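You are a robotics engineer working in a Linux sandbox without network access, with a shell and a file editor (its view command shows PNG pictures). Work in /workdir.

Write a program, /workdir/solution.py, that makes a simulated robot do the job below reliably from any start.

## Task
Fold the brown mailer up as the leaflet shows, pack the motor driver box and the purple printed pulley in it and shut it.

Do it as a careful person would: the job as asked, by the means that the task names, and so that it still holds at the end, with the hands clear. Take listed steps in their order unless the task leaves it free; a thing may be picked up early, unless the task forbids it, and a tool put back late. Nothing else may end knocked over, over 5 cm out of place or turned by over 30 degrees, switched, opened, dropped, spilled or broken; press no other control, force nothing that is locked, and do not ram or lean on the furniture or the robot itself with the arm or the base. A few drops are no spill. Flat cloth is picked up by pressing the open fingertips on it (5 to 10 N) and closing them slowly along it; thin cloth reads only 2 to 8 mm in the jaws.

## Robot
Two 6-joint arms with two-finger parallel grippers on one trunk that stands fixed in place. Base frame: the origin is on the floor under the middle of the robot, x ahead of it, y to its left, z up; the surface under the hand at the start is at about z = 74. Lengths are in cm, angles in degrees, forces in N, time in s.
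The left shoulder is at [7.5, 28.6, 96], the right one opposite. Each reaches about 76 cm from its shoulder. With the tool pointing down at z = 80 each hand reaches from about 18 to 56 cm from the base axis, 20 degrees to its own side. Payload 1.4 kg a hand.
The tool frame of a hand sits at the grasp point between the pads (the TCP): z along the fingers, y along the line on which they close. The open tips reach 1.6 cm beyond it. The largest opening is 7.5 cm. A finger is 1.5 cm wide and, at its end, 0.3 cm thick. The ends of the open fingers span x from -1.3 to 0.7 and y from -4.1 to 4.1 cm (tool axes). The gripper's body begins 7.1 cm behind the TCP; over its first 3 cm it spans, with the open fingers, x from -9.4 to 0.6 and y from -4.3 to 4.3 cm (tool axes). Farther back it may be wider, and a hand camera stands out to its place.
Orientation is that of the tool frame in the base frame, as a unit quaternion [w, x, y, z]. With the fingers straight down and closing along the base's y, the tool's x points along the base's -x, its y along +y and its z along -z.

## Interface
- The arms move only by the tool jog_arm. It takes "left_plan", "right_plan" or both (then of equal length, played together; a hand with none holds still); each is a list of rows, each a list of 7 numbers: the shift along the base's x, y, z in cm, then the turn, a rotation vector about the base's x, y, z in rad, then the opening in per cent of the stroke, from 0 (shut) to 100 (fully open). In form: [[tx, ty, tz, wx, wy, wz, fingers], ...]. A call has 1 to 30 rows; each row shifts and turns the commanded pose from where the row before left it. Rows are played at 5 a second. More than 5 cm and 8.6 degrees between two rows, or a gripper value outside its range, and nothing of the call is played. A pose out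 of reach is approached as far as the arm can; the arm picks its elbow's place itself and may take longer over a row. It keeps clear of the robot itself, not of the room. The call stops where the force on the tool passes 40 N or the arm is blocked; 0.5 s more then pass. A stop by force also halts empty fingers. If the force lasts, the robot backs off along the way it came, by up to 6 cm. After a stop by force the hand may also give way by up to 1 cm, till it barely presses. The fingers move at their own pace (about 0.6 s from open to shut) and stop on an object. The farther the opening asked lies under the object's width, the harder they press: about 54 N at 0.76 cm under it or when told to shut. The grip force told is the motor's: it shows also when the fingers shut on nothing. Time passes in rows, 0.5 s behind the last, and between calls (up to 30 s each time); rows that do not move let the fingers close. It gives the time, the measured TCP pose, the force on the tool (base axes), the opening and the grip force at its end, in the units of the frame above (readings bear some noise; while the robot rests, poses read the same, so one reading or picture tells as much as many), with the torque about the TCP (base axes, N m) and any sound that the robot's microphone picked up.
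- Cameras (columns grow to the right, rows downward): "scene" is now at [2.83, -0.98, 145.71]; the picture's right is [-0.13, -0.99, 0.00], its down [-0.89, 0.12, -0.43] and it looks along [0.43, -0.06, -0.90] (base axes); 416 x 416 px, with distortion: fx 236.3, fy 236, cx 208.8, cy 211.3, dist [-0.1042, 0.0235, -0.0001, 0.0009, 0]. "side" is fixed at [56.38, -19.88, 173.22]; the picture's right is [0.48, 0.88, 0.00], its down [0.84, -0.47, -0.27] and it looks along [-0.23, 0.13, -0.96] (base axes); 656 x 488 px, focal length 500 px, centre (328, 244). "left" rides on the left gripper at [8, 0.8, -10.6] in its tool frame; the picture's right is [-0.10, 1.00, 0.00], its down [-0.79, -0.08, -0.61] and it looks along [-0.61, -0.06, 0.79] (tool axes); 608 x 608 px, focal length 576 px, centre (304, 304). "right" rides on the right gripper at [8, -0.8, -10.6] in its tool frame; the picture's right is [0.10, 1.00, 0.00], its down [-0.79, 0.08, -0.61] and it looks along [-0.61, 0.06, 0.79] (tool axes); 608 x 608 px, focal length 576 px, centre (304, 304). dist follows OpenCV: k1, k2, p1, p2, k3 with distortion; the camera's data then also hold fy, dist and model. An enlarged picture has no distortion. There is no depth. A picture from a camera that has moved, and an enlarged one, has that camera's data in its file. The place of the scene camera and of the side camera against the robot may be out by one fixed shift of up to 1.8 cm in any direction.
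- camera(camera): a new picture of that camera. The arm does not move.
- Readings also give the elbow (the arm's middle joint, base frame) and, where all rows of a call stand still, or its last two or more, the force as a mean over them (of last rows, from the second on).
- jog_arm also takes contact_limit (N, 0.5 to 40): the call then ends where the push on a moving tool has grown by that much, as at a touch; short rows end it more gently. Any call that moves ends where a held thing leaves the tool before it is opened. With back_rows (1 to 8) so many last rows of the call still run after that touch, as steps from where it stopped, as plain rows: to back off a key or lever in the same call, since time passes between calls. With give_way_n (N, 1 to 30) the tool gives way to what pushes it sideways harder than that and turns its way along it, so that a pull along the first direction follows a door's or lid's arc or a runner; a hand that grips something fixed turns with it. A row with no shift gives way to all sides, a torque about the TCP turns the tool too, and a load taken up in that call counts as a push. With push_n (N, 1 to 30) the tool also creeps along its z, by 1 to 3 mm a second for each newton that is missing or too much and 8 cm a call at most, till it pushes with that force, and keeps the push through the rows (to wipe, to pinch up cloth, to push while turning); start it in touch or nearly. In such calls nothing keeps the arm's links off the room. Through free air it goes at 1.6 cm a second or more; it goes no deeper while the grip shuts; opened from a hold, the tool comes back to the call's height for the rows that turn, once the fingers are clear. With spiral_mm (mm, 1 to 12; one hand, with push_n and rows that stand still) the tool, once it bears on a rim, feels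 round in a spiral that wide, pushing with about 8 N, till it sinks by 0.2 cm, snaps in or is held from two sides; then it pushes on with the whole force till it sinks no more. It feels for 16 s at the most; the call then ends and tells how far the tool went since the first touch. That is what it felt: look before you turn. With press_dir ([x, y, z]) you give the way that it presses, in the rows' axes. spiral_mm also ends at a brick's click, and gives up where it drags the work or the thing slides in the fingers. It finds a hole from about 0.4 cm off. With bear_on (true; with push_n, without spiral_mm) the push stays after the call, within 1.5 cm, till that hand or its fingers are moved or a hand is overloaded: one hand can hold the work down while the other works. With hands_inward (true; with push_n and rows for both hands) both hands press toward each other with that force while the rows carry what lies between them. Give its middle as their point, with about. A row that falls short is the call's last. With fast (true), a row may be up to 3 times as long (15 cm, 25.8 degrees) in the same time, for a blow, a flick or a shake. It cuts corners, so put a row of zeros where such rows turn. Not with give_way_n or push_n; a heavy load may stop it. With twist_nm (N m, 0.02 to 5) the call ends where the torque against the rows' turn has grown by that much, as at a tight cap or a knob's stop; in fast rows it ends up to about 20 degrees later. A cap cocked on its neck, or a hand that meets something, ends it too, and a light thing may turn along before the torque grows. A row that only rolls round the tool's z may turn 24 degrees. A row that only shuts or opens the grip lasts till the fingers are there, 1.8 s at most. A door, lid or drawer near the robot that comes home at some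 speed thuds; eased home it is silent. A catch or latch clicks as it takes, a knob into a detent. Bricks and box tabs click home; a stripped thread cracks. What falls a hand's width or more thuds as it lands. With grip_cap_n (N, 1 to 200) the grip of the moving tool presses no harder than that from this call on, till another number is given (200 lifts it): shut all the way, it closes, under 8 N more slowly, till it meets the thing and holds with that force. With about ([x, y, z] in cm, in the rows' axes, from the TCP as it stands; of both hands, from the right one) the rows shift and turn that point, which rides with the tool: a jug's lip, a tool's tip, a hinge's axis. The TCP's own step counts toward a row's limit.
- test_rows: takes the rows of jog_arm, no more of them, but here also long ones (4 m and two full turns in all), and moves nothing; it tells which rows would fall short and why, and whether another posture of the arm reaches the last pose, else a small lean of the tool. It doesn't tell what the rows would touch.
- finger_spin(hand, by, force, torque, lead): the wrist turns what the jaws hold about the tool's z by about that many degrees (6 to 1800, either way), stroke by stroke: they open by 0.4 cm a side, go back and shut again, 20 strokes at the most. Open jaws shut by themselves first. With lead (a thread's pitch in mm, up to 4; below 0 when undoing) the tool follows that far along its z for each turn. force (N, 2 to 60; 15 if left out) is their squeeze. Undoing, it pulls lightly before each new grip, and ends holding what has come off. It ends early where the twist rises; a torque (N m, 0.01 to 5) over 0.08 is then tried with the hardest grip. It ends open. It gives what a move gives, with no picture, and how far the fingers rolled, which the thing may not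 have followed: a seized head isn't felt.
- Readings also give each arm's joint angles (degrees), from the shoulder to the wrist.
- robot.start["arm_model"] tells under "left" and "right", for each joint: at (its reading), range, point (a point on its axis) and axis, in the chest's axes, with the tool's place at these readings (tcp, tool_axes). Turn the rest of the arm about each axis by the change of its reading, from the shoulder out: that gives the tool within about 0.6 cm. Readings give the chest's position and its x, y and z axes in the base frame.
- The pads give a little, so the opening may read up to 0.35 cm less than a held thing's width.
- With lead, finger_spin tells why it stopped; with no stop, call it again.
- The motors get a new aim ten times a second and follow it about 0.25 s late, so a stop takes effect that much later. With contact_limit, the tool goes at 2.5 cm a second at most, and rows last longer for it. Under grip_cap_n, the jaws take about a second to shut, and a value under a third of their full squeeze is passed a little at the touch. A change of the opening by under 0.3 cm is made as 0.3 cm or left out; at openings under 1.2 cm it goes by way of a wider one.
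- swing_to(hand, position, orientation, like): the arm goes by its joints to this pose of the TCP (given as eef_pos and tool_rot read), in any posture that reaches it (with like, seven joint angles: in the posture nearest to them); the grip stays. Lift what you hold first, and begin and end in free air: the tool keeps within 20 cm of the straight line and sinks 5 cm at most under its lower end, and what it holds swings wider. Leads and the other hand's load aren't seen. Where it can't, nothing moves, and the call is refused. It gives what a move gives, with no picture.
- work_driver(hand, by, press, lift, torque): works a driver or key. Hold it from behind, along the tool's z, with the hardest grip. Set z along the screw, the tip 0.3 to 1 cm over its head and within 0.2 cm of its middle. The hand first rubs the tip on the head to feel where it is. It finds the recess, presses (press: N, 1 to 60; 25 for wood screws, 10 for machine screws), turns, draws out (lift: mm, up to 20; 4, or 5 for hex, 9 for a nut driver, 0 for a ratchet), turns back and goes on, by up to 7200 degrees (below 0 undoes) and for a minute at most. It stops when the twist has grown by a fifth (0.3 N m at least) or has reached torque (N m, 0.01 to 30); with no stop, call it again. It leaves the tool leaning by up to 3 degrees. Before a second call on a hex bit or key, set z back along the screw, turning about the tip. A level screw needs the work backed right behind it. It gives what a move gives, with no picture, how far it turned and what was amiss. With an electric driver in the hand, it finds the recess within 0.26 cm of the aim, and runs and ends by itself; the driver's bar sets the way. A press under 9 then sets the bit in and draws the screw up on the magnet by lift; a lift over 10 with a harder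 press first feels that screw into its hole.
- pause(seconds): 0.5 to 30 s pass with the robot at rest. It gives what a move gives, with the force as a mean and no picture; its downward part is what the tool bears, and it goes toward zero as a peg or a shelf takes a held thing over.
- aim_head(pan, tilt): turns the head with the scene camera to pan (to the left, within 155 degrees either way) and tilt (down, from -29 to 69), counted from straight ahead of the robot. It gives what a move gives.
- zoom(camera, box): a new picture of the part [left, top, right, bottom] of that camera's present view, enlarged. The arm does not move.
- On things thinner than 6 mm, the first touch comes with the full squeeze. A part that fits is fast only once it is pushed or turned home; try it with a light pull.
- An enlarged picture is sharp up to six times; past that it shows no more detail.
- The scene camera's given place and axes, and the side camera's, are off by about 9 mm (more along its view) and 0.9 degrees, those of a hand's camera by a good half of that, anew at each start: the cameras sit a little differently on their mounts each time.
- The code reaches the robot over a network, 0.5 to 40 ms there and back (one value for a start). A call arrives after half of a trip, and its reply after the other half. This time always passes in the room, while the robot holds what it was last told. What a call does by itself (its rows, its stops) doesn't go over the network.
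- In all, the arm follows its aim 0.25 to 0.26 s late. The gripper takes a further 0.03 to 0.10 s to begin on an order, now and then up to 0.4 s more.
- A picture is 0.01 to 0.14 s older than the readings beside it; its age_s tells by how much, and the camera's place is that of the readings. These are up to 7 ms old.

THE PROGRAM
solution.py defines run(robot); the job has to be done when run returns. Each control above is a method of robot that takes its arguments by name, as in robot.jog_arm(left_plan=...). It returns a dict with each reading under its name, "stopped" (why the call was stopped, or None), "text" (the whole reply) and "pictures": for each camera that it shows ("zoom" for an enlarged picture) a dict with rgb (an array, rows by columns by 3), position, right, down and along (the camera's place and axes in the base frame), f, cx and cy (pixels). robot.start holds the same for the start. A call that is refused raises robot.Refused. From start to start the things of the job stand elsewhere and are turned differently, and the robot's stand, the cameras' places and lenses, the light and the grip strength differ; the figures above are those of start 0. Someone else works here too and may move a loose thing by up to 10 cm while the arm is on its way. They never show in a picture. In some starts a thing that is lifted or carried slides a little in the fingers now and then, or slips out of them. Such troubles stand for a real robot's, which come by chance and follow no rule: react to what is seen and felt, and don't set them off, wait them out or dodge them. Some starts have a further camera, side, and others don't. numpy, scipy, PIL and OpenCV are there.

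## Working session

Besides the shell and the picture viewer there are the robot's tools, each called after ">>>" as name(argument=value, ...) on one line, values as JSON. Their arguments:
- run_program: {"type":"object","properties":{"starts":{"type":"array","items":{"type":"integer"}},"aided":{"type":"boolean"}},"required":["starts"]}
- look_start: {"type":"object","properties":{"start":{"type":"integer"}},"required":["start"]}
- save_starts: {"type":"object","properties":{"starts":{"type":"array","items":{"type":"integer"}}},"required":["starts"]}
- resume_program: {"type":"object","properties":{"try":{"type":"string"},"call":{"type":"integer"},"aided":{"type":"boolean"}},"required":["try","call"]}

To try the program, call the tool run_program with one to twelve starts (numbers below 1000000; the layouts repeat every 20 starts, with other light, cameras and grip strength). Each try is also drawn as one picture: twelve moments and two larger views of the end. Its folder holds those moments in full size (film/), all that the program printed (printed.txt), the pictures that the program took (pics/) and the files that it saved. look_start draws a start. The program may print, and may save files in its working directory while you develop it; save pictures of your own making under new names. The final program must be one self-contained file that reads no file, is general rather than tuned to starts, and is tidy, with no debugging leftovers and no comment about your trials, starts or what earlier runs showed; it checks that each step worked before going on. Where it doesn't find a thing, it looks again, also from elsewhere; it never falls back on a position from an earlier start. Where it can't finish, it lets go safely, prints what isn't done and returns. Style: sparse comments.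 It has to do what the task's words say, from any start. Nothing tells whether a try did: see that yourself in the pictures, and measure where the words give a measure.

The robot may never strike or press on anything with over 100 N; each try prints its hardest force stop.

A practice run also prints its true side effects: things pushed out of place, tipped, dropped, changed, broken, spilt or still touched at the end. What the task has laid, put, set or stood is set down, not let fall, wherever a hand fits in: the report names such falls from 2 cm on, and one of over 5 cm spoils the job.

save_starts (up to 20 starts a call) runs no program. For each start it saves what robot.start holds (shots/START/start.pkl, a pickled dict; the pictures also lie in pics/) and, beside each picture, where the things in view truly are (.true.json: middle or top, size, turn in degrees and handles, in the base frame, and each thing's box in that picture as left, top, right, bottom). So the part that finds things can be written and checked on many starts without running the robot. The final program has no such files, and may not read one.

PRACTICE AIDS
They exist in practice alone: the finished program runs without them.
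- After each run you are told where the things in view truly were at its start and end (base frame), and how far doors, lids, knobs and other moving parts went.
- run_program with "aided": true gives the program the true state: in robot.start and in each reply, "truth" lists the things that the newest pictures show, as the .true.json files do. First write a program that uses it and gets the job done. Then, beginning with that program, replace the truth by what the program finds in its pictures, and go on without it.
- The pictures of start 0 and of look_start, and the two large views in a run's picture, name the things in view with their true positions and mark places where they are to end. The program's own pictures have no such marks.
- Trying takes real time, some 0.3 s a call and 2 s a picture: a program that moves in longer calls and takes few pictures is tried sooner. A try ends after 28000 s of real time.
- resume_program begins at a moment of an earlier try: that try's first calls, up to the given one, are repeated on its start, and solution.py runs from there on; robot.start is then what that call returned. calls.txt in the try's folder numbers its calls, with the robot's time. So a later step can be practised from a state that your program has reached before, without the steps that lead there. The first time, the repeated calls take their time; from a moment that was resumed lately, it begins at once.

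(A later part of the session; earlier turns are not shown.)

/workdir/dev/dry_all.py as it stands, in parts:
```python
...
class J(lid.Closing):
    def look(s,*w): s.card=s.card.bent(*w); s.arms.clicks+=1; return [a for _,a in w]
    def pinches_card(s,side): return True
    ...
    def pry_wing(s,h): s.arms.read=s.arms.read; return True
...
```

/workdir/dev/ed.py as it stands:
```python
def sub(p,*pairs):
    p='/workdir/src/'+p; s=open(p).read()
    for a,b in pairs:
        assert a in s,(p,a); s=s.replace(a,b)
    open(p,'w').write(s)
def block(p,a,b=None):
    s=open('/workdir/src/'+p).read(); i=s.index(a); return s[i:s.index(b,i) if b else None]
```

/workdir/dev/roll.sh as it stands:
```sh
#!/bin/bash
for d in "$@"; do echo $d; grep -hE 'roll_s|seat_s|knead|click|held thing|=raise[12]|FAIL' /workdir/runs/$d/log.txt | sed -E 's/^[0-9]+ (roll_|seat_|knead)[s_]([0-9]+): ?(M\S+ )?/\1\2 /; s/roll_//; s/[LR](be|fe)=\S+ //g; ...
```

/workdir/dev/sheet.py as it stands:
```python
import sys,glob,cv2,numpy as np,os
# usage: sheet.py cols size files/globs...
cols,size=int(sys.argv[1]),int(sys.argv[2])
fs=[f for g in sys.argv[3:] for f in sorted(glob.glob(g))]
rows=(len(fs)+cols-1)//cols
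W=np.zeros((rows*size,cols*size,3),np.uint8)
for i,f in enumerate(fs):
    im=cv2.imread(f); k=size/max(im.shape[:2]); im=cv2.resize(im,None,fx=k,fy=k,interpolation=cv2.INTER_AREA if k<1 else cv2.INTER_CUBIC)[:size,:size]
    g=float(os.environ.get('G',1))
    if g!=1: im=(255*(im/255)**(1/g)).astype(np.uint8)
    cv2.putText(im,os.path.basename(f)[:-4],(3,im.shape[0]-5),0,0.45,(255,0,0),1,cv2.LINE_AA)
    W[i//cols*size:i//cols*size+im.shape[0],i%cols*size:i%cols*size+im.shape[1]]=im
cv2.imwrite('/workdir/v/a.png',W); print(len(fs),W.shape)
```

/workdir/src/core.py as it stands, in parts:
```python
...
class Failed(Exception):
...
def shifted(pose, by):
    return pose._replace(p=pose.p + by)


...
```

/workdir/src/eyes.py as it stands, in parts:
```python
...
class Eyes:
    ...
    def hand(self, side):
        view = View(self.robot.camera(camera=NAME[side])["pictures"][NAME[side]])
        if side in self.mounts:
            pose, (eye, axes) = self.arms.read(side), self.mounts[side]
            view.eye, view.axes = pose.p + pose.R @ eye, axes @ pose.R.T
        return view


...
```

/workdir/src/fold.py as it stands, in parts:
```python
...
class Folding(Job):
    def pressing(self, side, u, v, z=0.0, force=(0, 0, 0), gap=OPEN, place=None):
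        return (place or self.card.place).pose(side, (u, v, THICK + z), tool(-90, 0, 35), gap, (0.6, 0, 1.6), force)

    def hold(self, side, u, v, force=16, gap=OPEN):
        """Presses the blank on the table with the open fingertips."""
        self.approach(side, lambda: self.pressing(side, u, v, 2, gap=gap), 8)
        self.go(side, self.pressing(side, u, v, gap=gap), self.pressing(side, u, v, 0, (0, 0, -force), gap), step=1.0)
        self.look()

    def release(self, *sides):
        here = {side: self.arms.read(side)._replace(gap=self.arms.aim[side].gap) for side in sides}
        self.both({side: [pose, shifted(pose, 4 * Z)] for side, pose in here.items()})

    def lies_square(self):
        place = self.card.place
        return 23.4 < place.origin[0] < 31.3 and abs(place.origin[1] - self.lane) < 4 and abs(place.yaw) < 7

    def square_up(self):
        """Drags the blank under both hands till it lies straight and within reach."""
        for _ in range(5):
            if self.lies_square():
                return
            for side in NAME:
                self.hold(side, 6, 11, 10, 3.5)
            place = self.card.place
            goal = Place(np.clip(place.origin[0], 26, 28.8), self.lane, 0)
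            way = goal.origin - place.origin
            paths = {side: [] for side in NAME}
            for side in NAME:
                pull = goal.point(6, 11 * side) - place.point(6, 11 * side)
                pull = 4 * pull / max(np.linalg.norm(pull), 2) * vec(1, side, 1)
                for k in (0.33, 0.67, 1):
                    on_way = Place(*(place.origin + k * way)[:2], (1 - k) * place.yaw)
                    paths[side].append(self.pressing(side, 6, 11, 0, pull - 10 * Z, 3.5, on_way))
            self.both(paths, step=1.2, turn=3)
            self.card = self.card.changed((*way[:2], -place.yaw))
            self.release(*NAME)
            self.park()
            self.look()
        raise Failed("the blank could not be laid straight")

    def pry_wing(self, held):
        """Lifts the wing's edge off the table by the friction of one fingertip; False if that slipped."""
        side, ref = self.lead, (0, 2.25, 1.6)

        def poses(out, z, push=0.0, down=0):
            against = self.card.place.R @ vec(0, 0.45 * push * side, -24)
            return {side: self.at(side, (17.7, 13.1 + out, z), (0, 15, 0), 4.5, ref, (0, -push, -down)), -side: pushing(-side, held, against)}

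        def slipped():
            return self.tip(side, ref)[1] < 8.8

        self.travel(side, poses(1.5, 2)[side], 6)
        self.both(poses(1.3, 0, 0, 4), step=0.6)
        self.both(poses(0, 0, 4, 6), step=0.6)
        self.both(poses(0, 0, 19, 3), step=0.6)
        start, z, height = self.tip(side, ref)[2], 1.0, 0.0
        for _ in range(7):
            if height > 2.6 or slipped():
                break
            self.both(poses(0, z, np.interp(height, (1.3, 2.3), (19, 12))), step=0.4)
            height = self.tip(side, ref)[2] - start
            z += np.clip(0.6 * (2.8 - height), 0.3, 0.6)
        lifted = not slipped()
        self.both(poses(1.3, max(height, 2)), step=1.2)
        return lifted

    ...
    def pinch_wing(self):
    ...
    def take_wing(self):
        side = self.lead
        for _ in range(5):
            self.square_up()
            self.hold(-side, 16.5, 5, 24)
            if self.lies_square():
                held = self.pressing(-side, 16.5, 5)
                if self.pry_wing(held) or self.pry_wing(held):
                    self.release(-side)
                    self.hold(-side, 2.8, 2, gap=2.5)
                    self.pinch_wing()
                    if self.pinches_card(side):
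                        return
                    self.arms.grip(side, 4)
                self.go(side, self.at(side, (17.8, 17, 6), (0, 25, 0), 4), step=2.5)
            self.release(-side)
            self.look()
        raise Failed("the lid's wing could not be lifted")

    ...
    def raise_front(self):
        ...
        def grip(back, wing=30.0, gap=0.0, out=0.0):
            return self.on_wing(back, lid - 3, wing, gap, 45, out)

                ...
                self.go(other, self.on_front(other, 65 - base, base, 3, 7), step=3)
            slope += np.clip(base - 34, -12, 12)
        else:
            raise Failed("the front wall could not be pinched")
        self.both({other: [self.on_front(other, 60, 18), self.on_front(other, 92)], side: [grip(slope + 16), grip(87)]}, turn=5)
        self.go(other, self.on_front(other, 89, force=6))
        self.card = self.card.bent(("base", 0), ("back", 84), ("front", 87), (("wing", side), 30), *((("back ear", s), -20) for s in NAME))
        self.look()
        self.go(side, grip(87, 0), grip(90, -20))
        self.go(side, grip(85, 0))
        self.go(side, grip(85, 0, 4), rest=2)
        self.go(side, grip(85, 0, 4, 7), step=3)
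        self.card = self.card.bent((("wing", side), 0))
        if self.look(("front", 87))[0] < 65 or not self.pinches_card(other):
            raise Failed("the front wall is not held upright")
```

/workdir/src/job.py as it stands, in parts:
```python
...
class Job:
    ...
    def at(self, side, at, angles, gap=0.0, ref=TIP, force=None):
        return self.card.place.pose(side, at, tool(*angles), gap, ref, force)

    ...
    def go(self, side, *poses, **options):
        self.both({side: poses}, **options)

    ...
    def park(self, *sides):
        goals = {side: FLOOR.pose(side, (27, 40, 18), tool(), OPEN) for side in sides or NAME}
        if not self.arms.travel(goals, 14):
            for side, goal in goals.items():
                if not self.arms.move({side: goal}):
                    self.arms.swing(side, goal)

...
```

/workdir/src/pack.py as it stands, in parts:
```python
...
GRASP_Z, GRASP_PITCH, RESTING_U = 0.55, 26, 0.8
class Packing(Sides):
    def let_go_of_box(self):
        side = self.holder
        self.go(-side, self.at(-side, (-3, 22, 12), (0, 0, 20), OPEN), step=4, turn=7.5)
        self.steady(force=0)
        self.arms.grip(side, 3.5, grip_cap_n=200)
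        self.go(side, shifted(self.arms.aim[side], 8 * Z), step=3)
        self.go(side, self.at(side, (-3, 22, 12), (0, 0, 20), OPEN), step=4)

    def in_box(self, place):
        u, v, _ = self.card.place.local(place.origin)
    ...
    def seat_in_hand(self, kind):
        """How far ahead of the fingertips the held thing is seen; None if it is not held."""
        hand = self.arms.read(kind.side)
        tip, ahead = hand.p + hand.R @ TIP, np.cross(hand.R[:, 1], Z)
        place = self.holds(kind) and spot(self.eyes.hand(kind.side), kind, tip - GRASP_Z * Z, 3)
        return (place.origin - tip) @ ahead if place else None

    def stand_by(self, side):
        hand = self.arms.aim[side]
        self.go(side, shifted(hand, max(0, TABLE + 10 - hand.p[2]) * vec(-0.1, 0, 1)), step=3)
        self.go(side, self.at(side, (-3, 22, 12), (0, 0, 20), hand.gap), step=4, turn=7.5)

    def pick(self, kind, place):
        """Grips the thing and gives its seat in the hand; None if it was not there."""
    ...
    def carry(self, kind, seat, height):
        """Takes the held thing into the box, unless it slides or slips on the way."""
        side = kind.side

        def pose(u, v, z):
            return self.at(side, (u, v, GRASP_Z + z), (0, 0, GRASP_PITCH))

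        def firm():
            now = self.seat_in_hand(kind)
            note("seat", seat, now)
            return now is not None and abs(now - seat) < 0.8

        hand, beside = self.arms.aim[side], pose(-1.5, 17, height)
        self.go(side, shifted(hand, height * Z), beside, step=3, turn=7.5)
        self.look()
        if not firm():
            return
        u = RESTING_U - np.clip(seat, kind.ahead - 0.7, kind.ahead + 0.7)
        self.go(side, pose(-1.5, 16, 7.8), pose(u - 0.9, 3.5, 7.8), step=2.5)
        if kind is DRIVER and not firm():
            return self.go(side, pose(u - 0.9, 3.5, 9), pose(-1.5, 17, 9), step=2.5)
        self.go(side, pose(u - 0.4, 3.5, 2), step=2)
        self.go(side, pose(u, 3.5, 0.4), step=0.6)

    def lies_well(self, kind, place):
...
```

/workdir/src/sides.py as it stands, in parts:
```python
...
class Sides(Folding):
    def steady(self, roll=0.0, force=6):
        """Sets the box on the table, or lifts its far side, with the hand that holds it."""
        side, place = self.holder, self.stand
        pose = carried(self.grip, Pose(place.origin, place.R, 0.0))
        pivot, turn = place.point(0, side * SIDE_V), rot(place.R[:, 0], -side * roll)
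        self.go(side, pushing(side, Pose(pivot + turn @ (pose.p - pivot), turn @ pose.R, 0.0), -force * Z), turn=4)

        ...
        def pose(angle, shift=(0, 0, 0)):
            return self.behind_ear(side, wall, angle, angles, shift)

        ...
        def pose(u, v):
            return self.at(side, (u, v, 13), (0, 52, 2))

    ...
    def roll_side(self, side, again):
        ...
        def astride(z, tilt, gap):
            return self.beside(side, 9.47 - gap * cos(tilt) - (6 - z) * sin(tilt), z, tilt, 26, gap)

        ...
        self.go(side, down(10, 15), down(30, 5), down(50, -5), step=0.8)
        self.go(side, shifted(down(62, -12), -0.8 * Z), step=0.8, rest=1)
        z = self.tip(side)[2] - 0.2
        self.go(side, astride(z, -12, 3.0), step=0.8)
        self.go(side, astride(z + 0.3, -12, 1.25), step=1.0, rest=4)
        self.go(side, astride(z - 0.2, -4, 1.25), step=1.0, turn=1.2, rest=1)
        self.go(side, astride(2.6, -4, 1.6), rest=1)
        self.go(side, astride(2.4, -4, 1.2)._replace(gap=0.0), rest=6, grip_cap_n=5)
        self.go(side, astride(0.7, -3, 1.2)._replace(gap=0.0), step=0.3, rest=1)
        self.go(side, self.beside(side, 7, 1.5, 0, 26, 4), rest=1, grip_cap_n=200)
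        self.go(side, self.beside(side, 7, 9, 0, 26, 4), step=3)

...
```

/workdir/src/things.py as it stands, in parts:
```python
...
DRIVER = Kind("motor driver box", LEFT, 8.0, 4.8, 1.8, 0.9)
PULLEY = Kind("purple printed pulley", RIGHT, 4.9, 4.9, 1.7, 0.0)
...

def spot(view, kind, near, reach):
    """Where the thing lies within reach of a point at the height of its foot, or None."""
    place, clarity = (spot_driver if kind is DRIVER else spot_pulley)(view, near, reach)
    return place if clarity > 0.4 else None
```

```bash
cd /workdir/dev; python3 - <<'E'
from ed import *
sub('sides.py',("astride(0.7, -3, 1.2)._replace(gap=0.0), step=0.3, rest=1","astride(0.3, -3, 1.2)._replace(gap=0.0), step=0.4, rest=1"))
sub('fold.py',("        lifted = not slipped()\n","        lifted = height > 4 or not slipped()\n"),
(block('fold.py',"            if self.lies_square():\n                held","            self.release(-side)\n            self.look()\n        raise Failed(\"the lid's wing"),
"""            if self.lies_square():
                held = self.pressing(-side, 16.5, 5)
                if not self.pry_wing(held):
                    self.pry_wing(held)
                self.release(-side)
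                self.hold(-side, 2.8, 2, gap=2.5)
                self.pinch_wing()
                if self.pinches_card(side):
                    return
                self.arms.grip(side, 4)
                self.go(side, self.at(side, (17.8, 17, 6), (0, 25, 0), 4), step=2.5)
"""),
("grip(87, 0), grip(90, -20))","grip(87, 0), grip(90, -np.clip(0.75 * wing, 18, 32)))"))
sub('things.py',("def spot(view, kind, near, reach):","def spot(view, kind, near, reach, least=0.4):"),("clarity > 0.4","clarity > least"))
sub('pack.py',("spot(self.eyes.hand(kind.side), kind, tip - GRASP_Z * Z, 3)","spot(self.eyes.hand(kind.side), kind, tip - GRASP_Z * Z, 3, 0.1)"),
("""        self.go(-side, self.at(-side, (-3, 22, 12), (0, 0, 20), OPEN), step=4, turn=7.5)
        self.steady(force=0)
        self.arms.grip(side, 3.5, grip_cap_n=200)
        self.go(side, shifted(self.arms.aim[side], 8 * Z), step=3)
        self.go(side, self.at(side, (-3, 22, 12), (0, 0, 20), OPEN), step=4)
""","""        self.go(-side, self.at(-side, (-3, 22, 12), (0, 0, 20), OPEN), step=4, turn=7.5)
        self.steady(force=0)
        self.arms.grip(side, 3.5, grip_cap_n=200)
        self.go(side, shifted(self.arms.aim[side], 8 * Z), step=3)
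        self.go(side, self.at(side, (-3, 22, 12), (0, 0, 20), OPEN), step=4)
        self.park()
"""),
("""        self.go(side, self.at(side, (-3, 22, 12), (0, 0, 20), hand.gap), step=4, turn=7.5)
""","""        self.go(side, self.at(side, (-3, 22, 12), (0, 0, 20), hand.gap), step=4, turn=7.5)
        self.park(side)
"""),
("""        if kind is DRIVER and not firm():
            return self.go(side, pose(u - 0.9, 3.5, 9), pose(-1.5, 17, 9), step=2.5)
        self.go(side, pose(u - 0.4, 3.5, 2), step=2)
        self.go(side, pose(u, 3.5, 0.4), step=0.6)
""","""        if kind is PULLEY or firm():
            self.go(side, pose(u - 0.7, 3.5, 4), step=1.5)
            if self.arms.lag(side)[2] < 1.0:
                return self.go(side, pose(u - 0.4, 3.5, 2), pose(u, 3.5, 0.4), step=0.8)
        self.go(side, pose(u - 0.9, 3.5, 9), pose(-1.5, 17, 9), step=2.5)
"""))
E
cat dry_all.py | head -30; OMP_NUM_THREADS=1 python3 dry_all.py | tail -12; echo none > until
```

```text
import sys; sys.path[:0]=['/workdir/dev']
from dry import *
import dry, lid, pack, exp, json
builtins.note=lambda *a:None
class J(lid.Closing):
    def look(s,*w): s.card=s.card.bent(*w); s.arms.clicks+=1; return [a for _,a in w]
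    def pinches_card(s,side): return True
    def holds(s,k): return True
    def pry_wing(s,h): s.arms.read=s.arms.read; return True
    def init(s): s.lead=LEFT if s.lane>0 else RIGHT; s.items={}
    def change_hands(s):
        g=s.arms.read; s.arms.read=lambda k:g(k)._replace(gap=.8); super().change_hands(); del s.arms.read
    def pack(s,kind):
        T=json.load(open(f'/workdir/shots/{s.robot.lay}/pics/000_scene.true.json')); T=T if isinstance(T,list) else T['things']
        t=[t for t in T if t['name']==kind.name][0]; P=Place(*t['centre'][:2],t['yaw']); pack.spot=lambda *a:P; s.eyes.hand=lambda k:None; s.seat_in_hand=lambda k:k.ahead
        s.carry(kind,s.pick(kind,P),2.5); s.set_down(); s.stand_by(kind.side)
for n,f in vars(exp.Job).items():
    if callable(f): setattr(J,n,f)
run(J,['init']+exp.STAGES[2:-1],jitter=((0,0,0),),show=(5,1.0))
time 412
```

>>> run_program(starts=[3,12,18,1,2,4], aided=true)

```text
start 3: the program ran to its end; ended at 592 s after 413 calls; force stops 0; side effects: none; picture: runs/083_start3/film.png
truly, at the start (base frame, cm): brown mailer middle [30.6, 7.0, 74.1], turned -103.0 degrees; motor driver box middle [47.5, 45.5, 74.9], turned 92.0 degrees; brown mailer inside top [31.0, 6.9, 74.3], turned -103.0 degrees; purple printed pulley middle [45.7, -17.6, 74.8], turned 167.0 degrees; teal t-shirt middle [56.9, -37.0, 77.5], its own corners (two of the hem, then the upper outer ends) [[48.8, -36.6, 74.2], [56.4, -34.7, 74.1], [58.5, -46.9, 74.1], [50.8, -29.7, 74.3]], the middle of its top edge [66.1, -42.3, 74.2], 17% lying open; brown mailer left inner wall middle [34.9, 25.3, 74.1], turned to 0.0 degrees (shut 90.0, open 0.0); brown mailer left front ear middle [25.2, 20.0, 74.1], turned to -0.0 degrees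 (shut 90.0, open 0.0); brown mailer left wall top middle [34.2, 22.2, 74.1], turned to 0.0 degrees (shut 90.0, open 0.0); napkin middle [54.6, 58.8, 76.2], its own corners [[44.9, 60.8, 75.0], [49.1, 50.5, 74.1], [51.6, 51.9, 74.1], [65.3, 68.3, 74.1]], 23% lying open; brown mailer right inner wall middle [26.2, -11.3, 74.1], turned to 0.0 degrees (shut 90.0, open 0.0); brown mailer left outer wall middle [33.4, 19.0, 74.1], turned to -0.0 degrees (shut 90.0, open 0.0); brown mailer right wall top middle [27.0, -8.1, 74.1], turned to 0.0 degrees (shut 90.0, open 0.0); brown mailer right lid wing middle [44.3, -6.9, 74.1], turned to 0.0 degrees (shut 90.0, open 0.0); brown mailer right back ear middle [36.0, -5.9, 74.1], turned to 0.0 degrees (shut 90.0, open 0.0)
truly, at the end (base frame, cm): brown mailer middle [34.0, 0.7, 74.1], turned -89.0 degrees; motor driver box middle [34.6, 4.4, 75.2], turned 0.0 degrees; brown mailer inside top [34.4, 0.7, 74.3], turned -89.0 degrees; purple printed pulley middle [35.1, -2.4, 75.1], turned 151.0 degrees; teal t-shirt middle [56.9, -37.0, 77.5], its own corners (two of the hem, then the upper outer ends) [[48.8, -36.6, 74.2], [56.4, -34.7, 74.1], [58.5, -46.9, 74.1], [50.8, -29.7, 74.3]], the middle of its top edge [66.1, -42.3, 74.2], 17% lying open; brown mailer left wall top middle [33.9, 9.7, 80.1], turned to 79.2 degrees (shut 90.0, open 0.0); brown mailer right wall top middle [34.1, -8.4, 80.1], turned to 79.6 degrees (shut 90.0, open 0.0); brown mailer left front ear middle [30.8, 9.6, 77.0], turned to 89.5 degrees (shut 90.0, open 0.0); brown mailer left outer wall middle [33.9, 10.0, 77.1], turned to 89.6 degrees (shut 90.0, open 0.0); brown mailer right front ear middle [31.1, -8.4, 77.0], turned to 89.5 degrees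 (shut 90.0, open 0.0); brown mailer right outer wall middle [34.1, -8.7, 77.1], turned to 89.6 degrees (shut 90.0, open 0.0); brown mailer left inner wall middle [33.9, 9.3, 77.3], turned to 99.9 degrees (shut 90.0, open 0.0); brown mailer left lid wing middle [34.0, 8.9, 77.7], turned to 89.0 degrees (shut 90.0, open 0.0); brown mailer right inner wall middle [34.1, -8.0, 77.3], turned to 99.6 degrees (shut 90.0, open 0.0); brown mailer left back ear middle [36.8, 9.7, 76.9], turned to 89.5 degrees (shut 90.0, open 0.0); brown mailer right lid wing middle [34.2, -7.6, 77.7], turned to 89.0 degrees (shut 90.0, open 0.0)
truly, parts that move: brown mailer left inner wall turns from 90 (shut) to 0 (open) degrees: 0 at the start, 0 to 109.9 on the way, 99.9 at the end; brown mailer left front ear turns from 90 (shut) to 0 (open) degrees: -0 at the start, -0.9 to 161.9 on the way, 89.5 at the end; brown mailer left wall top turns from 90 (shut) to 0 (open) degrees: 0 at the start, 0 to 98.3 on the way, 79.2 at the end; brown mailer right inner wall turns from 90 (shut) to 0 (open) degrees: 0 at the start, 0 to 108.8 on the way, 99.6 at the end; brown mailer left outer wall turns from 90 (shut) to 0 (open) degrees: -0 at the start, -0.2 to 90.4 on the way, 89.6 at the end; brown mailer right wall top turns from 90 (shut) to 0 (open) degrees: 0 at the start, -0.2 to 99.5 on the way, 79.6 at the end; brown mailer right lid wing turns from 90 (shut) to 0 (open) degrees: 0 at the start, -1.5 to 165.4 on the way, 89 at the end; brown mailer right back ear turns from 90 (shut) to 0 (open) degrees: 0 at the start, -60 to 152.3 on the way, 89.5 at the end

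start 12: the program ran to its end; ended at 474 s after 367 calls; force stops 0; side effects: none; picture: runs/083_start12/film.png
truly, at the start (base frame, cm): brown mailer middle [40.8, 1.6, 74.1], turned -110.0 degrees; motor driver box middle [51.8, 31.0, 74.9], turned 36.0 degrees; brown mailer inside top [41.1, 1.5, 74.3], turned -110.0 degrees; purple printed pulley middle [54.3, -26.8, 74.8], turned -155.0 degrees; brown mailer right front ear middle [29.2, -6.3, 74.1], turned to -0.0 degrees (shut 90.0, open 0.0); brown mailer right wall top middle [35.5, -13.0, 74.1], turned to 0.0 degrees (shut 90.0, open 0.0); brown mailer right outer wall middle [36.6, -9.9, 74.1], turned to -0.0 degrees (shut 90.0, open 0.0); brown mailer right inner wall middle [34.4, -16.1, 74.1], turned to 0.0 degrees (shut 90.0, open 0.0); brown mailer right back ear middle [44.6, -11.8, 74.1], turned to 0.0 degrees (shut 90.0, open 0.0); brown mailer left front ear middle [36.9, 15.1, 74.1], turned to -0.0 degrees (shut 90.0, open 0.0); brown mailer front wall middle [32.9, 4.5, 74.1], turned to 0.0 degrees (shut 90.0, open 0.0); brown mailer left outer wall middle [44.9, 13.2, 74.1], turned to -0.0 degrees (shut 90.0, open 0.0); brown mailer back wall middle [48.6, -1.2, 74.1], turned to -0.0 degrees (shut 90.0, open 0.0); brown mailer left wall top middle [46.0, 16.3, 74.1], turned to 0.0 degrees (shut 90.0, open 0.0); brown mailer left inner wall middle [47.1, 19.3, 74.1], turned to 0.0 degrees (shut 90.0, open 0.0); brown mailer right lid wing middle [52.9, -13.7, 74.1], turned to 0.0 degrees (shut 90.0, open 0.0)
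truly, at the end (base frame, cm): brown mailer middle [37.8, 2.6, 74.1], turned -93.0 degrees; motor driver box middle [38.2, 19.4, 74.9], turned -2.0 degrees; brown mailer inside top [38.2, 2.5, 74.3], turned -93.0 degrees; purple printed pulley middle [54.3, -26.8, 74.8], turned -155.0 degrees; brown mailer left lid wing middle [43.9, 12.6, 85.3], turned to -0.2 degrees (shut 90.0, open 0.0); brown mailer left wall top middle [38.3, 11.6, 80.1], turned to 77.0 degrees (shut 90.0, open 0.0); brown mailer left front ear middle [35.3, 11.7, 77.0], turned to 89.5 degrees (shut 90.0, open 0.0); brown mailer left outer wall middle [38.3, 11.9, 77.1], turned to 89.7 degrees (shut 90.0, open 0.0); brown mailer left inner wall middle [38.3, 11.2, 77.3], turned to 102.1 degrees (shut 90.0, open 0.0); brown mailer left back ear middle [41.4, 11.4, 77.0], turned to 89.5 degrees (shut 90.0, open 0.0); brown mailer right lid wing middle [42.7, -8.1, 85.3], turned to 0.1 degrees (shut 90.0, open 0.0); brown mailer right wall top middle [37.3, -6.5, 80.1], turned to 80.5 degrees (shut 90.0, open 0.0); brown mailer right front ear middle [34.3, -6.3, 77.0], turned to 89.5 degrees (shut 90.0, open 0.0); brown mailer tuck flap middle [43.2, 2.3, 93.1], turned to 0.1 degrees (shut 90.0, open 0.0); brown mailer right outer wall middle [37.3, -6.8, 77.1], turned to 89.6 degrees (shut 90.0, open 0.0); brown mailer front wall middle [32.4, 2.9, 77.1], turned to 89.1 degrees (shut 90.0, open 0.0)
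truly, parts that move: brown mailer right front ear turns from 90 (shut) to 0 (open) degrees: -0 at the start, -0 to 161.8 on the way, 89.5 at the end; brown mailer right wall top turns from 90 (shut) to 0 (open) degrees: 0 at the start, -0.2 to 99.6 on the way, 80.5 at the end; brown mailer right outer wall turns from 90 (shut) to 0 (open) degrees: -0 at the start, -0 to 90.4 on the way, 89.6 at the end; brown mailer right inner wall turns from 90 (shut) to 0 (open) degrees: 0 at the start, 0 to 111.4 on the way, 98.7 at the end; brown mailer right back ear turns from 90 (shut) to 0 (open) degrees: 0 at the start, -56.8 to 156.1 on the way, 89.5 at the end; brown mailer left front ear turns from 90 (shut) to 0 (open) degrees: -0 at the start, -0 to 161.7 on the way, 89.5 at the end; brown mailer front wall turns from 90 (shut) to 0 (open) degrees: 0 at the start, 0 to 89.1 on the way, 89.1 at the end; brown mailer left outer wall turns from 90 (shut) to 0 (open) degrees: -0 at the start, -0 to 90.4 on the way, 89.7 at the end

start 18: the program ran to its end; ended at 536 s after 402 calls; force stops 0; side effects: none; picture: runs/083_start18/film.png
truly, at the start (base frame, cm): brown mailer middle [32.0, -2.1, 74.1], turned -119.0 degrees; motor driver box middle [41.3, 27.0, 74.9], turned -141.0 degrees; brown mailer inside top [32.3, -2.3, 74.3], turned -119.0 degrees; purple printed pulley middle [44.2, -35.9, 74.8], turned -170.0 degrees; brown mailer left front ear middle [30.4, 11.8, 74.1], turned to -0.0 degrees (shut 90.0, open 0.0); brown mailer right back ear middle [33.6, -16.0, 74.1], turned to 0.0 degrees (shut 90.0, open 0.0); brown mailer right lid wing middle [41.4, -19.3, 74.1], turned to 0.0 degrees (shut 90.0, open 0.0); brown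 mailer left outer wall middle [38.0, 8.6, 74.1], turned to -0.0 degrees (shut 90.0, open 0.0); brown mailer left wall top middle [39.6, 11.5, 74.1], turned to 0.0 degrees (shut 90.0, open 0.0); brown mailer left inner wall middle [41.2, 14.3, 74.1], turned to 0.0 degrees (shut 90.0, open 0.0); brown mailer right outer wall middle [25.9, -12.8, 74.1], turned to -0.0 degrees (shut 90.0, open 0.0); brown mailer back wall middle [39.3, -6.2, 74.1], turned to -0.0 degrees (shut 90.0, open 0.0); brown mailer right wall top middle [24.3, -15.7, 74.1], turned to 0.0 degrees (shut 90.0, open 0.0); brown mailer front wall middle [24.7, 2.0, 74.1], turned to 0.0 degrees (shut 90.0, open 0.0); brown mailer lid middle [46.4, -10.2, 74.1], turned to -0.0 degrees (shut 90.0, open 0.0); brown mailer right inner wall middle [22.8, -18.5, 74.1], turned to 0.0 degrees (shut 90.0, open 0.0)
truly, at the end (base frame, cm): brown mailer middle [38.3, -4.8, 74.1], turned -90.0 degrees; motor driver box middle [37.9, 12.6, 74.9], turned -180.0 degrees; brown mailer inside top [38.7, -4.8, 74.3], turned -90.0 degrees; purple printed pulley middle [44.2, -35.9, 74.8], turned -170.0 degrees; brown mailer right lid wing middle [43.9, -15.1, 85.3], turned to 0.4 degrees (shut 90.0, open 0.0); brown mailer right wall top middle [38.3, -13.8, 80.1], turned to 79.6 degrees (shut 90.0, open 0.0); brown mailer right front ear middle [35.2, -13.8, 77.0], turned to 89.5 degrees (shut 90.0, open 0.0); brown mailer right outer wall middle [38.3, -14.1, 77.1], turned to 89.6 degrees (shut 90.0, open 0.0); brown mailer right inner wall middle [38.3, -13.4, 77.3], turned to 100.1 degrees (shut 90.0, open 0.0); napkin middle [54.6, 43.8, 76.2], its own corners [[44.9, 45.8, 75.0], [49.1, 35.5, 74.1], [51.6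, 36.9, 74.1], [65.3, 53.3, 74.1]], 23% lying open; brown mailer right back ear middle [41.4, -13.8, 77.0], turned to 89.5 degrees (shut 90.0, open 0.0); teal t-shirt middle [56.9, -52.0, 77.5], its own corners (two of the hem, then the upper outer ends) [[48.8, -51.6, 74.2], [56.4, -49.7, 74.1], [58.5, -61.9, 74.1], [50.8, -44.7, 74.3]], the middle of its top edge [66.1, -57.3, 74.2], 17% lying open; brown mailer left lid wing middle [43.8, 5.6, 85.3], turned to 0.1 degrees (shut 90.0, open 0.0); brown mailer tuck flap middle [44.0, -4.7, 93.1], turned to -1.0 degrees (shut 90.0, open 0.0); brown mailer front wall middle [32.8, -4.8, 77.1], turned to 89.3 degrees (shut 90.0, open 0.0); brown mailer left wall top middle [38.2, 4.3, 80.1], turned to 80.1 degrees (shut 90.0, open 0.0)
truly, parts that move: brown mailer left front ear turns from 90 (shut) to 0 (open) degrees: -0 at the start, -0 to 160.4 on the way, 89.5 at the end; brown mailer right back ear turns from 90 (shut) to 0 (open) degrees: 0 at the start, -51.9 to 156.3 on the way, 89.5 at the end; brown mailer right lid wing turns from 90 (shut) to 0 (open) degrees: 0 at the start, -19 to 48.2 on the way, 0.4 at the end; brown mailer left outer wall turns from 90 (shut) to 0 (open) degrees: -0 at the start, -0 to 90.4 on the way, 89.6 at the end; brown mailer left wall top turns from 90 (shut) to 0 (open) degrees: 0 at the start, -0.1 to 99.4 on the way, 80.1 at the end; brown mailer left inner wall turns from 90 (shut) to 0 (open) degrees: 0 at the start, 0 to 109.9 on the way, 99.1 at the end; brown mailer right outer wall turns from 90 (shut) to 0 (open) degrees: -0 at the start, -0.3 to 90.4 on the way, 89.6 at the end; brown mailer back wall turns from 90 (shut) to 0 (open) degrees: -0 at the start, -0 to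 156.1 on the way, 89.3 at the end

start 1: the program ran to its end; ended at 553 s after 394 calls; force stops 0; side effects: none; picture: runs/083_start1/film.png
truly, at the start (base frame, cm): brown mailer middle [33.2, 3.5, 74.1], turned -108.0 degrees; motor driver box middle [44.3, 35.8, 74.9], turned -89.0 degrees; brown mailer inside top [33.6, 3.4, 74.3], turned -108.0 degrees; purple printed pulley middle [50.7, -26.0, 74.8], turned -170.0 degrees; brown mailer right outer wall middle [29.4, -8.2, 74.1], turned to -0.0 degrees (shut 90.0, open 0.0); brown mailer right wall top middle [28.4, -11.3, 74.1], turned to 0.0 degrees (shut 90.0, open 0.0); brown mailer left wall top middle [38.0, 18.3, 74.1], turned to 0.0 degrees (shut 90.0, open 0.0); brown mailer right back ear middle [37.5, -9.8, 74.1], turned to 0.0 degrees (shut 90.0, open 0.0); brown mailer left outer wall middle [37.0, 15.2, 74.1], turned to -0.0 degrees (shut 90.0, open 0.0); brown mailer left inner wall middle [39.0, 21.4, 74.1], turned to 0.0 degrees (shut 90.0, open 0.0); brown mailer left front ear middle [28.9, 16.9, 74.1], turned to -0.0 degrees (shut 90.0, open 0.0); brown mailer right inner wall middle [27.4, -14.4, 74.1], turned to 0.0 degrees (shut 90.0, open 0.0); brown mailer right front ear middle [21.9, -4.8, 74.1], turned to -0.0 degrees (shut 90.0, open 0.0); brown mailer left back ear middle [44.5, 11.8, 74.1], turned to 0.0 degrees (shut 90.0, open 0.0); brown mailer right lid wing middle [45.8, -11.5, 74.1], turned to 0.0 degrees (shut 90.0, open 0.0); brown mailer back wall middle [41.2, 0.9, 74.1], turned to -0.0 degrees (shut 90.0, open 0.0)
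truly, at the end (base frame, cm): brown mailer middle [35.5, 1.0, 74.1], turned -89.0 degrees; motor driver box middle [36.1, 4.7, 75.2], turned 179.0 degrees; brown mailer inside top [35.9, 1.0, 74.3], turned -89.0 degrees; purple printed pulley middle [36.0, -2.5, 75.1], turned -172.0 degrees; brown mailer left wall top middle [35.4, 10.1, 80.1], turned to 79.4 degrees (shut 90.0, open 0.0); brown mailer right wall top middle [35.6, -8.0, 80.1], turned to 79.8 degrees (shut 90.0, open 0.0); brown mailer left front ear middle [32.3, 10.0, 77.0], turned to 89.5 degrees (shut 90.0, open 0.0); brown mailer left outer wall middle [35.3, 10.4, 77.1], turned to 89.6 degrees (shut 90.0, open 0.0); brown mailer right front ear middle [32.5, -8.0, 77.0], turned to 89.5 degrees (shut 90.0, open 0.0); brown mailer left inner wall middle [35.4, 9.7, 77.3], turned to 99.8 degrees (shut 90.0, open 0.0); brown mailer right outer wall middle [35.6, -8.3, 77.1], turned to 89.6 degrees (shut 90.0, open 0.0); brown mailer left lid wing middle [35.4, 9.2, 77.7], turned to 90.2 degrees (shut 90.0, open 0.0); brown mailer right inner wall middle [35.6, -7.6, 77.3], turned to 99.4 degrees (shut 90.0, open 0.0); brown mailer left back ear middle [38.3, 10.1, 76.9], turned to 89.5 degrees (shut 90.0, open 0.0); brown mailer right lid wing middle [35.6, -7.2, 77.7], turned to 89.0 degrees (shut 90.0, open 0.0); brown mailer right back ear middle [38.5, -7.9, 76.9], turned to 89.5 degrees (shut 90.0, open 0.0)
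truly, parts that move: brown mailer right outer wall turns from 90 (shut) to 0 (open) degrees: -0 at the start, -0 to 90.4 on the way, 89.6 at the end; brown mailer right wall top turns from 90 (shut) to 0 (open) degrees: 0 at the start, -0.1 to 99.5 on the way, 79.8 at the end; brown mailer left wall top turns from 90 (shut) to 0 (open) degrees: 0 at the start, 0 to 96.9 on the way, 79.4 at the end; brown mailer right back ear turns from 90 (shut) to 0 (open) degrees: 0 at the start, -49.4 to 157.7 on the way, 89.5 at the end; brown mailer left outer wall turns from 90 (shut) to 0 (open) degrees: -0 at the start, -0 to 90.4 on the way, 89.6 at the end; brown mailer left inner wall turns from 90 (shut) to 0 (open) degrees: 0 at the start, 0 to 110.2 on the way, 99.8 at the end; brown mailer left front ear turns from 90 (shut) to 0 (open) degrees: -0 at the start, -0 to 162.1 on the way, 89.5 at the end; brown mailer right inner wall turns from 90 (shut) to 0 (open) degrees: 0 at the start, 0 to 110.3 on the way, 99.4 at the end

start 2: the program ran to its end; ended at 558 s after 394 calls; force stops 0; side effects: none; picture: runs/083_start2/film.png
truly, at the start (base frame, cm): brown mailer middle [35.9, -9.9, 74.1], turned -90.0 degrees; motor driver box middle [43.6, 28.6, 74.9], turned 94.0 degrees; brown mailer inside top [36.3, -9.9, 74.3], turned -90.0 degrees; purple printed pulley middle [47.7, -35.5, 74.8], turned 162.0 degrees; brown mailer left front ear middle [27.8, 1.5, 74.1], turned to -0.0 degrees (shut 90.0, open 0.0); brown mailer left wall top middle [36.0, 5.7, 74.1], turned to 0.0 degrees (shut 90.0, open 0.0); brown mailer left outer wall middle [36.0, 2.4, 74.1], turned to -0.0 degrees (shut 90.0, open 0.0); brown mailer left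 inner wall middle [36.0, 8.9, 74.1], turned to 0.0 degrees (shut 90.0, open 0.0); brown mailer front wall middle [27.6, -9.9, 74.1], turned to 0.0 degrees (shut 90.0, open 0.0); brown mailer left back ear middle [44.2, 1.4, 74.1], turned to 0.0 degrees (shut 90.0, open 0.0); brown mailer back wall middle [44.3, -9.9, 74.1], turned to -0.0 degrees (shut 90.0, open 0.0); brown mailer right inner wall middle [35.9, -28.7, 74.1], turned to 0.0 degrees (shut 90.0, open 0.0); brown mailer right front ear middle [27.7, -21.3, 74.1], turned to -0.0 degrees (shut 90.0, open 0.0); brown mailer left lid wing middle [52.6, 0.4, 74.1], turned to 0.0 degrees (shut 90.0, open 0.0); teal t-shirt middle [61.9, -52.0, 77.5], its own corners (two of the hem, then the upper outer ends) [[53.8, -51.6, 74.2], [61.4, -49.7, 74.1], [63.5, -61.9, 74.1], [55.8, -44.7, 74.3]], the middle of its top edge [71.1, -57.3, 74.2], 17% lying open; brown mailer right wall top middle [35.9, -25.5, 74.1], turned to 0.0 degrees (shut 90.0, open 0.0)
truly, at the end (base frame, cm): brown mailer middle [34.4, 0.4, 74.1], turned -88.0 degrees; motor driver box middle [35.5, 3.9, 75.2], turned -178.0 degrees; brown mailer inside top [34.8, 0.4, 74.3], turned -88.0 degrees; purple printed pulley middle [34.6, -3.1, 75.1], turned 178.0 degrees; brown mailer right wall top middle [34.6, -8.6, 80.1], turned to 79.1 degrees (shut 90.0, open 0.0); brown mailer left wall top middle [34.1, 9.4, 80.1], turned to 79.4 degrees (shut 90.0, open 0.0); brown mailer right front ear middle [31.6, -8.7, 77.0], turned to 89.5 degrees (shut 90.0, open 0.0); brown mailer right outer wall middle [34.6, -8.9, 77.1], turned to 89.6 degrees (shut 90.0, open 0.0); brown mailer left front ear middle [31.1, 9.3, 77.0], turned to 89.5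 degrees (shut 90.0, open 0.0); brown mailer left outer wall middle [34.1, 9.7, 77.1], turned to 89.6 degrees (shut 90.0, open 0.0); brown mailer right inner wall middle [34.6, -8.2, 77.3], turned to 100.1 degrees (shut 90.0, open 0.0); brown mailer right lid wing middle [34.7, -7.8, 77.7], turned to 89.9 degrees (shut 90.0, open 0.0); brown mailer left inner wall middle [34.1, 9.0, 77.3], turned to 99.8 degrees (shut 90.0, open 0.0); brown mailer right back ear middle [37.6, -8.5, 76.9], turned to 89.5 degrees (shut 90.0, open 0.0); brown mailer left lid wing middle [34.2, 8.6, 77.7], turned to 89.0 degrees (shut 90.0, open 0.0); brown mailer left back ear middle [37.1, 9.5, 76.9], turned to 89.5 degrees (shut 90.0, open 0.0)
truly, parts that move: brown mailer left front ear turns from 90 (shut) to 0 (open) degrees: -0 at the start, -0 to 162.7 on the way, 89.5 at the end; brown mailer left wall top turns from 90 (shut) to 0 (open) degrees: 0 at the start, -0.2 to 99.4 on the way, 79.4 at the end; brown mailer left outer wall turns from 90 (shut) to 0 (open) degrees: -0 at the start, -0 to 90.4 on the way, 89.6 at the end; brown mailer left inner wall turns from 90 (shut) to 0 (open) degrees: 0 at the start, 0 to 111.2 on the way, 99.8 at the end; brown mailer front wall turns from 90 (shut) to 0 (open) degrees: 0 at the start, 0 to 90 on the way, 89.3 at the end; brown mailer left back ear turns from 90 (shut) to 0 (open) degrees: 0 at the start, -54.5 to 155.5 on the way, 89.5 at the end; brown mailer back wall turns from 90 (shut) to 0 (open) degrees: -0 at the start, -0 to 157 on the way, 91 at the end; brown mailer right inner wall turns from 90 (shut) to 0 (open) degrees: 0 at the start, 0 to 110.8 on the way, 100.1 at the end

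start 4: the program ran to its end; ended at 480 s after 372 calls; force stops 0; side effects: none; picture: runs/083_start4/film.png
truly, at the start (base frame, cm): brown mailer middle [24.8, 11.4, 74.1], turned -95.0 degrees; motor driver box middle [37.4, 36.1, 74.9], turned 121.0 degrees; brown mailer inside top [25.2, 11.4, 74.3], turned -95.0 degrees; purple printed pulley middle [40.3, -22.5, 74.8], turned 138.0 degrees; brown mailer left back ear middle [34.0, 22.0, 74.1], turned to 0.0 degrees (shut 90.0, open 0.0); brown mailer left outer wall middle [25.9, 23.7, 74.1], turned to -0.0 degrees (shut 90.0, open 0.0); brown mailer right wall top middle [23.4, -4.1, 74.1], turned to 0.0 degrees (shut 90.0, open 0.0); brown mailer left wall top middle [26.2, 26.9, 74.1], turned to 0.0 degrees (shut 90.0, open 0.0); brown mailer right inner wall middle [23.1, -7.3, 74.1], turned to 0.0 degrees (shut 90.0, open 0.0); brown mailer right outer wall middle [23.7, -0.9, 74.1], turned to -0.0 degrees (shut 90.0, open 0.0); brown mailer right back ear middle [31.9, -0.7, 74.1], turned to 0.0 degrees (shut 90.0, open 0.0); brown mailer left inner wall middle [26.5, 30.1, 74.1], turned to 0.0 degrees (shut 90.0, open 0.0); brown mailer left lid wing middle [42.2, 20.2, 74.1], turned to 0.0 degrees (shut 90.0, open 0.0); brown mailer back wall middle [33.1, 10.6, 74.1], turned to -0.0 degrees (shut 90.0, open 0.0); brown mailer left front ear middle [17.6, 23.5, 74.1], turned to -0.0 degrees (shut 90.0, open 0.0); brown mailer right lid wing middle [40.4, -0.4, 74.1], turned to 0.0 degrees (shut 90.0, open 0.0)
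truly, at the end (base frame, cm): brown mailer middle [37.6, 7.0, 74.1], turned -91.0 degrees; motor driver box middle [37.1, 24.1, 74.9], turned 180.0 degrees; brown mailer inside top [38.0, 7.0, 74.3], turned -91.0 degrees; purple printed pulley middle [40.3, -22.5, 74.8], turned 138.0 degrees; brown mailer left lid wing middle [43.2, 17.3, 85.3], turned to 0.3 degrees (shut 90.0, open 0.0); brown mailer left wall top middle [37.7, 16.0, 80.1], turned to 79.9 degrees (shut 90.0, open 0.0); brown mailer left front ear middle [34.7, 16.0, 77.0], turned to 89.5 degrees (shut 90.0, open 0.0); teal t-shirt middle [51.9, -42.0, 77.5], its own corners (two of the hem, then the upper outer ends) [[43.8, -41.6, 74.2], [51.4, -39.7, 74.1], [53.5, -51.9, 74.1], [45.8, -34.7, 74.3]], the middle of its top edge [61.1, -47.3, 74.2], 17% lying open; brown mailer left outer wall middle [37.7, 16.3, 77.1], turned to 89.6 degrees (shut 90.0, open 0.0); brown mailer left inner wall middle [37.7, 15.6, 77.3], turned to 99.3 degrees (shut 90.0, open 0.0); napkin middle [49.6, 53.8, 76.2], its own corners [[39.9, 55.8, 75.0], [44.1, 45.5, 74.1], [46.6, 46.9, 74.1], [60.3, 63.3, 74.1]], 23% lying open; brown mailer left back ear middle [40.8, 15.9, 77.0], turned to 89.5 degrees (shut 90.0, open 0.0); brown mailer tuck flap middle [43.1, 6.9, 93.1], turned to 0.1 degrees (shut 90.0, open 0.0); brown mailer front wall middle [32.2, 7.0, 77.1], turned to 89.1 degrees (shut 90.0, open 0.0); brown mailer lid middle [43.1, 6.9, 85.3], turned to 0.9 degrees (shut 90.0, open 0.0); brown mailer back wall middle [43.1, 6.9, 77.1], turned to 89.0 degrees (shut 90.0, open 0.0)
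truly, parts that move: brown mailer left back ear turns from 90 (shut) to 0 (open) degrees: 0 at the start, -48.9 to 155.6 on the way, 89.5 at the end; brown mailer left outer wall turns from 90 (shut) to 0 (open) degrees: -0 at the start, -0.1 to 90.4 on the way, 89.6 at the end; brown mailer right wall top turns from 90 (shut) to 0 (open) degrees: 0 at the start, -0.2 to 99.5 on the way, 79.8 at the end; brown mailer left wall top turns from 90 (shut) to 0 (open) degrees: 0 at the start, -0.1 to 93.8 on the way, 79.9 at the end; brown mailer right inner wall turns from 90 (shut) to 0 (open) degrees: 0 at the start, 0 to 108.7 on the way, 99.4 at the end; brown mailer right outer wall turns from 90 (shut) to 0 (open) degrees: -0 at the start, -0 to 90.4 on the way, 89.6 at the end; brown mailer right back ear turns from 90 (shut) to 0 (open) degrees: 0 at the start, -48.9 to 158.8 on the way, 89.5 at the end; brown mailer left inner wall turns from 90 (shut) to 0 (open) degrees: 0 at the start, -0.1 to 109.4 on the way, 99.3 at the end
```

```bash
cd /workdir; for s in 12 18 4; do echo == $s; sed -n '/CK lock2/,$p' runs/083_start$s/log.txt | grep -E 'seat|lies|find|LOOK|!!|carry|FAIL' | cut -c1-110 | head -14; done; for s in 1 2 3; do grep seat\  runs/083_start$s/log.txt | tr '\n' ' '; echo; done; for s in 1 2 3 4 12 18; do grep -c 'seat_s' runs/083_start$s/log.txt; done | tr '\n' ' '
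```

```text
== 12
258 find motor 50.3,32.4 off-0.0,-0.5 y-1
lies [12.43 28.63  0.  ] 38.39287367494761
264 carry85: | l -1.8,16.9,2.6 e-0.3,-0.1,-0.4 r-0,1,0 F3,-1,-0 w4.7 
265 look carry d0.1 y-0 q0.92
seat 1.219431480444401 -0.6993019042077838
274 find motor 37.5,20.6 off0.1,-0.3 y0
lies [-0.3  16.73  0.  ] 0.3833917541593041
280 carry85: | l -2.0,16.9,2.6 e-0.5,-0.0,-0.5 r-0,1,-0 F2,-0,-0 w4.7 
281 look carry d0.1 y-0 q0.92
seat 1.2009152467799507 -0.6990461558859288
290 find motor 37.3,20.5 off0.1,-0.3 y0
lies [-0.5  16.64  0.  ] 0.36836109532441974
296 carry85: | l -1.9,16.9,2.5 e-0.4,-0.0,-0.6 r-0,1,-1 F-1,1,-0 w4.7 
297 look carry d0.1 y-0 q0.92
== 18
293 find motor 40.4,26.7 off-0.4,-0.4 y0
lies [ 3.2  31.09  0.  ] 218.399737710835
299 carry85: | l -2.2,17.5,3.0 e-0.4,0.3,-0.0 r0,1,0 F-2,3,-0 w4.7 
300 look carry d0.2 y1 q0.88
seat 0.9368959934490348 -1.0015040203947978
309 find motor 37.2,12.7 off-0.2,-0.2 y1
lies [-0.12 17.12  0.  ] 181.36145345879783
315 carry85: | l -2.4,17.5,2.6 e-0.5,0.3,-0.5 r0,1,0 F2,-0,-0 w4.7 
316 look carry d0.2 y1 q0.89
seat -3.6468773588161856 -0.7024867660756937
325 find motor 37.0,12.7 off-0.2,-0.2 y0
lies [-0.33 17.12  0.  ] 179.38526899906537
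331 carry85: | l -2.4,17.2,2.6 e-0.5,0.0,-0.4 r0,1,0 F-1,-0,-1 w4.7 
332 look carry d0.2 y1 q0.89
== 4
263 find motor 37.4,35.9 off-0.2,-0.3 y1
lies [-0.18 28.56  0.  ] 121.83568757479979
269 carry85: | l -2.3,17.1,2.9 e-0.3,-0.0,-0.2 r-0,1,-1 F-2,0,-1 w4.7 
270 look carry d0.2 y1 q0.86
seat 1.424606278846758 -0.7979011161624318
279 find motor 36.9,24.4 off-0.2,-0.1 y-0
lies [-0.89 16.98  0.  ] 181.30289759077255
285 carry85: | l -2.3,17.1,2.8 e-0.4,-0.1,-0.2 r0,1,-0 F-2,-1,-2 w4.7 
286 look carry d0.2 y1 q0.84
seat -3.805245149243295 -0.5974649375986103
295 find motor 37.1,24.4 off-0.1,-0.1 y1
lies [-0.69 16.99  0.  ] 181.29838594045924
301 carry85: | l -2.2,17.0,2.7 e-0.4,-0.1,-0.3 r0,1,-1 F-0,-0,-1 w4.7 
302 look carry d0.2 y1 q0.85
seat 1.4006466293362116 1.3999979443771855 seat 1.4006466293362116 1.4010637327621542 seat -0.4353149970789366 -0.5712029453534727 
seat 0.4993974961329646 0.30008064978979054 seat 0.4993974961329646 0.9999868900427562 seat 0.5478050712322218 0.5142292819059763 
seat 1.0999582117197595 0.9994117261636887 seat 1.0999582117197595 0.9996875516825207 seat -0.21528783317632783 -0.20832995315645803 
0 0 6 0 0 4 
```

```bash
cd /workdir/runs; ls 083_start12/pics | grep left.png | tail -21 | head -6 | tr '\n' ' '; A=$(ls 083_start12/pics/*left.png | tail -21 | head -6 | tail -5); B=$(ls 083_start4/pics/*left.png | tail -21 | head -6 | tail -5); python3 ../dev/sheet.py 5 300 $A $B; grep -A3 -i 'slid\|slip' 083_start12/calls.txt | head; grep -h 'heard' 083_start{12,4,18}/log.txt | cut -c1-80 | sort | uniq -c | sort -rn | head -5
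```

```text
297_left.png 300_left.png 303_left.png 314_left.png 317_left.png 320_left.png 10 (600, 1500, 3)
      1    !! 275 ['heard: click, click', 'stopped in row 8 (left hand): the held thing 
      1    !! 249 ['heard: click, click']
      1    !! 243 ['heard: click, click']
      1    !! 226 ['heard: click, click']
      1    !! 194 ['heard: click, click']
```

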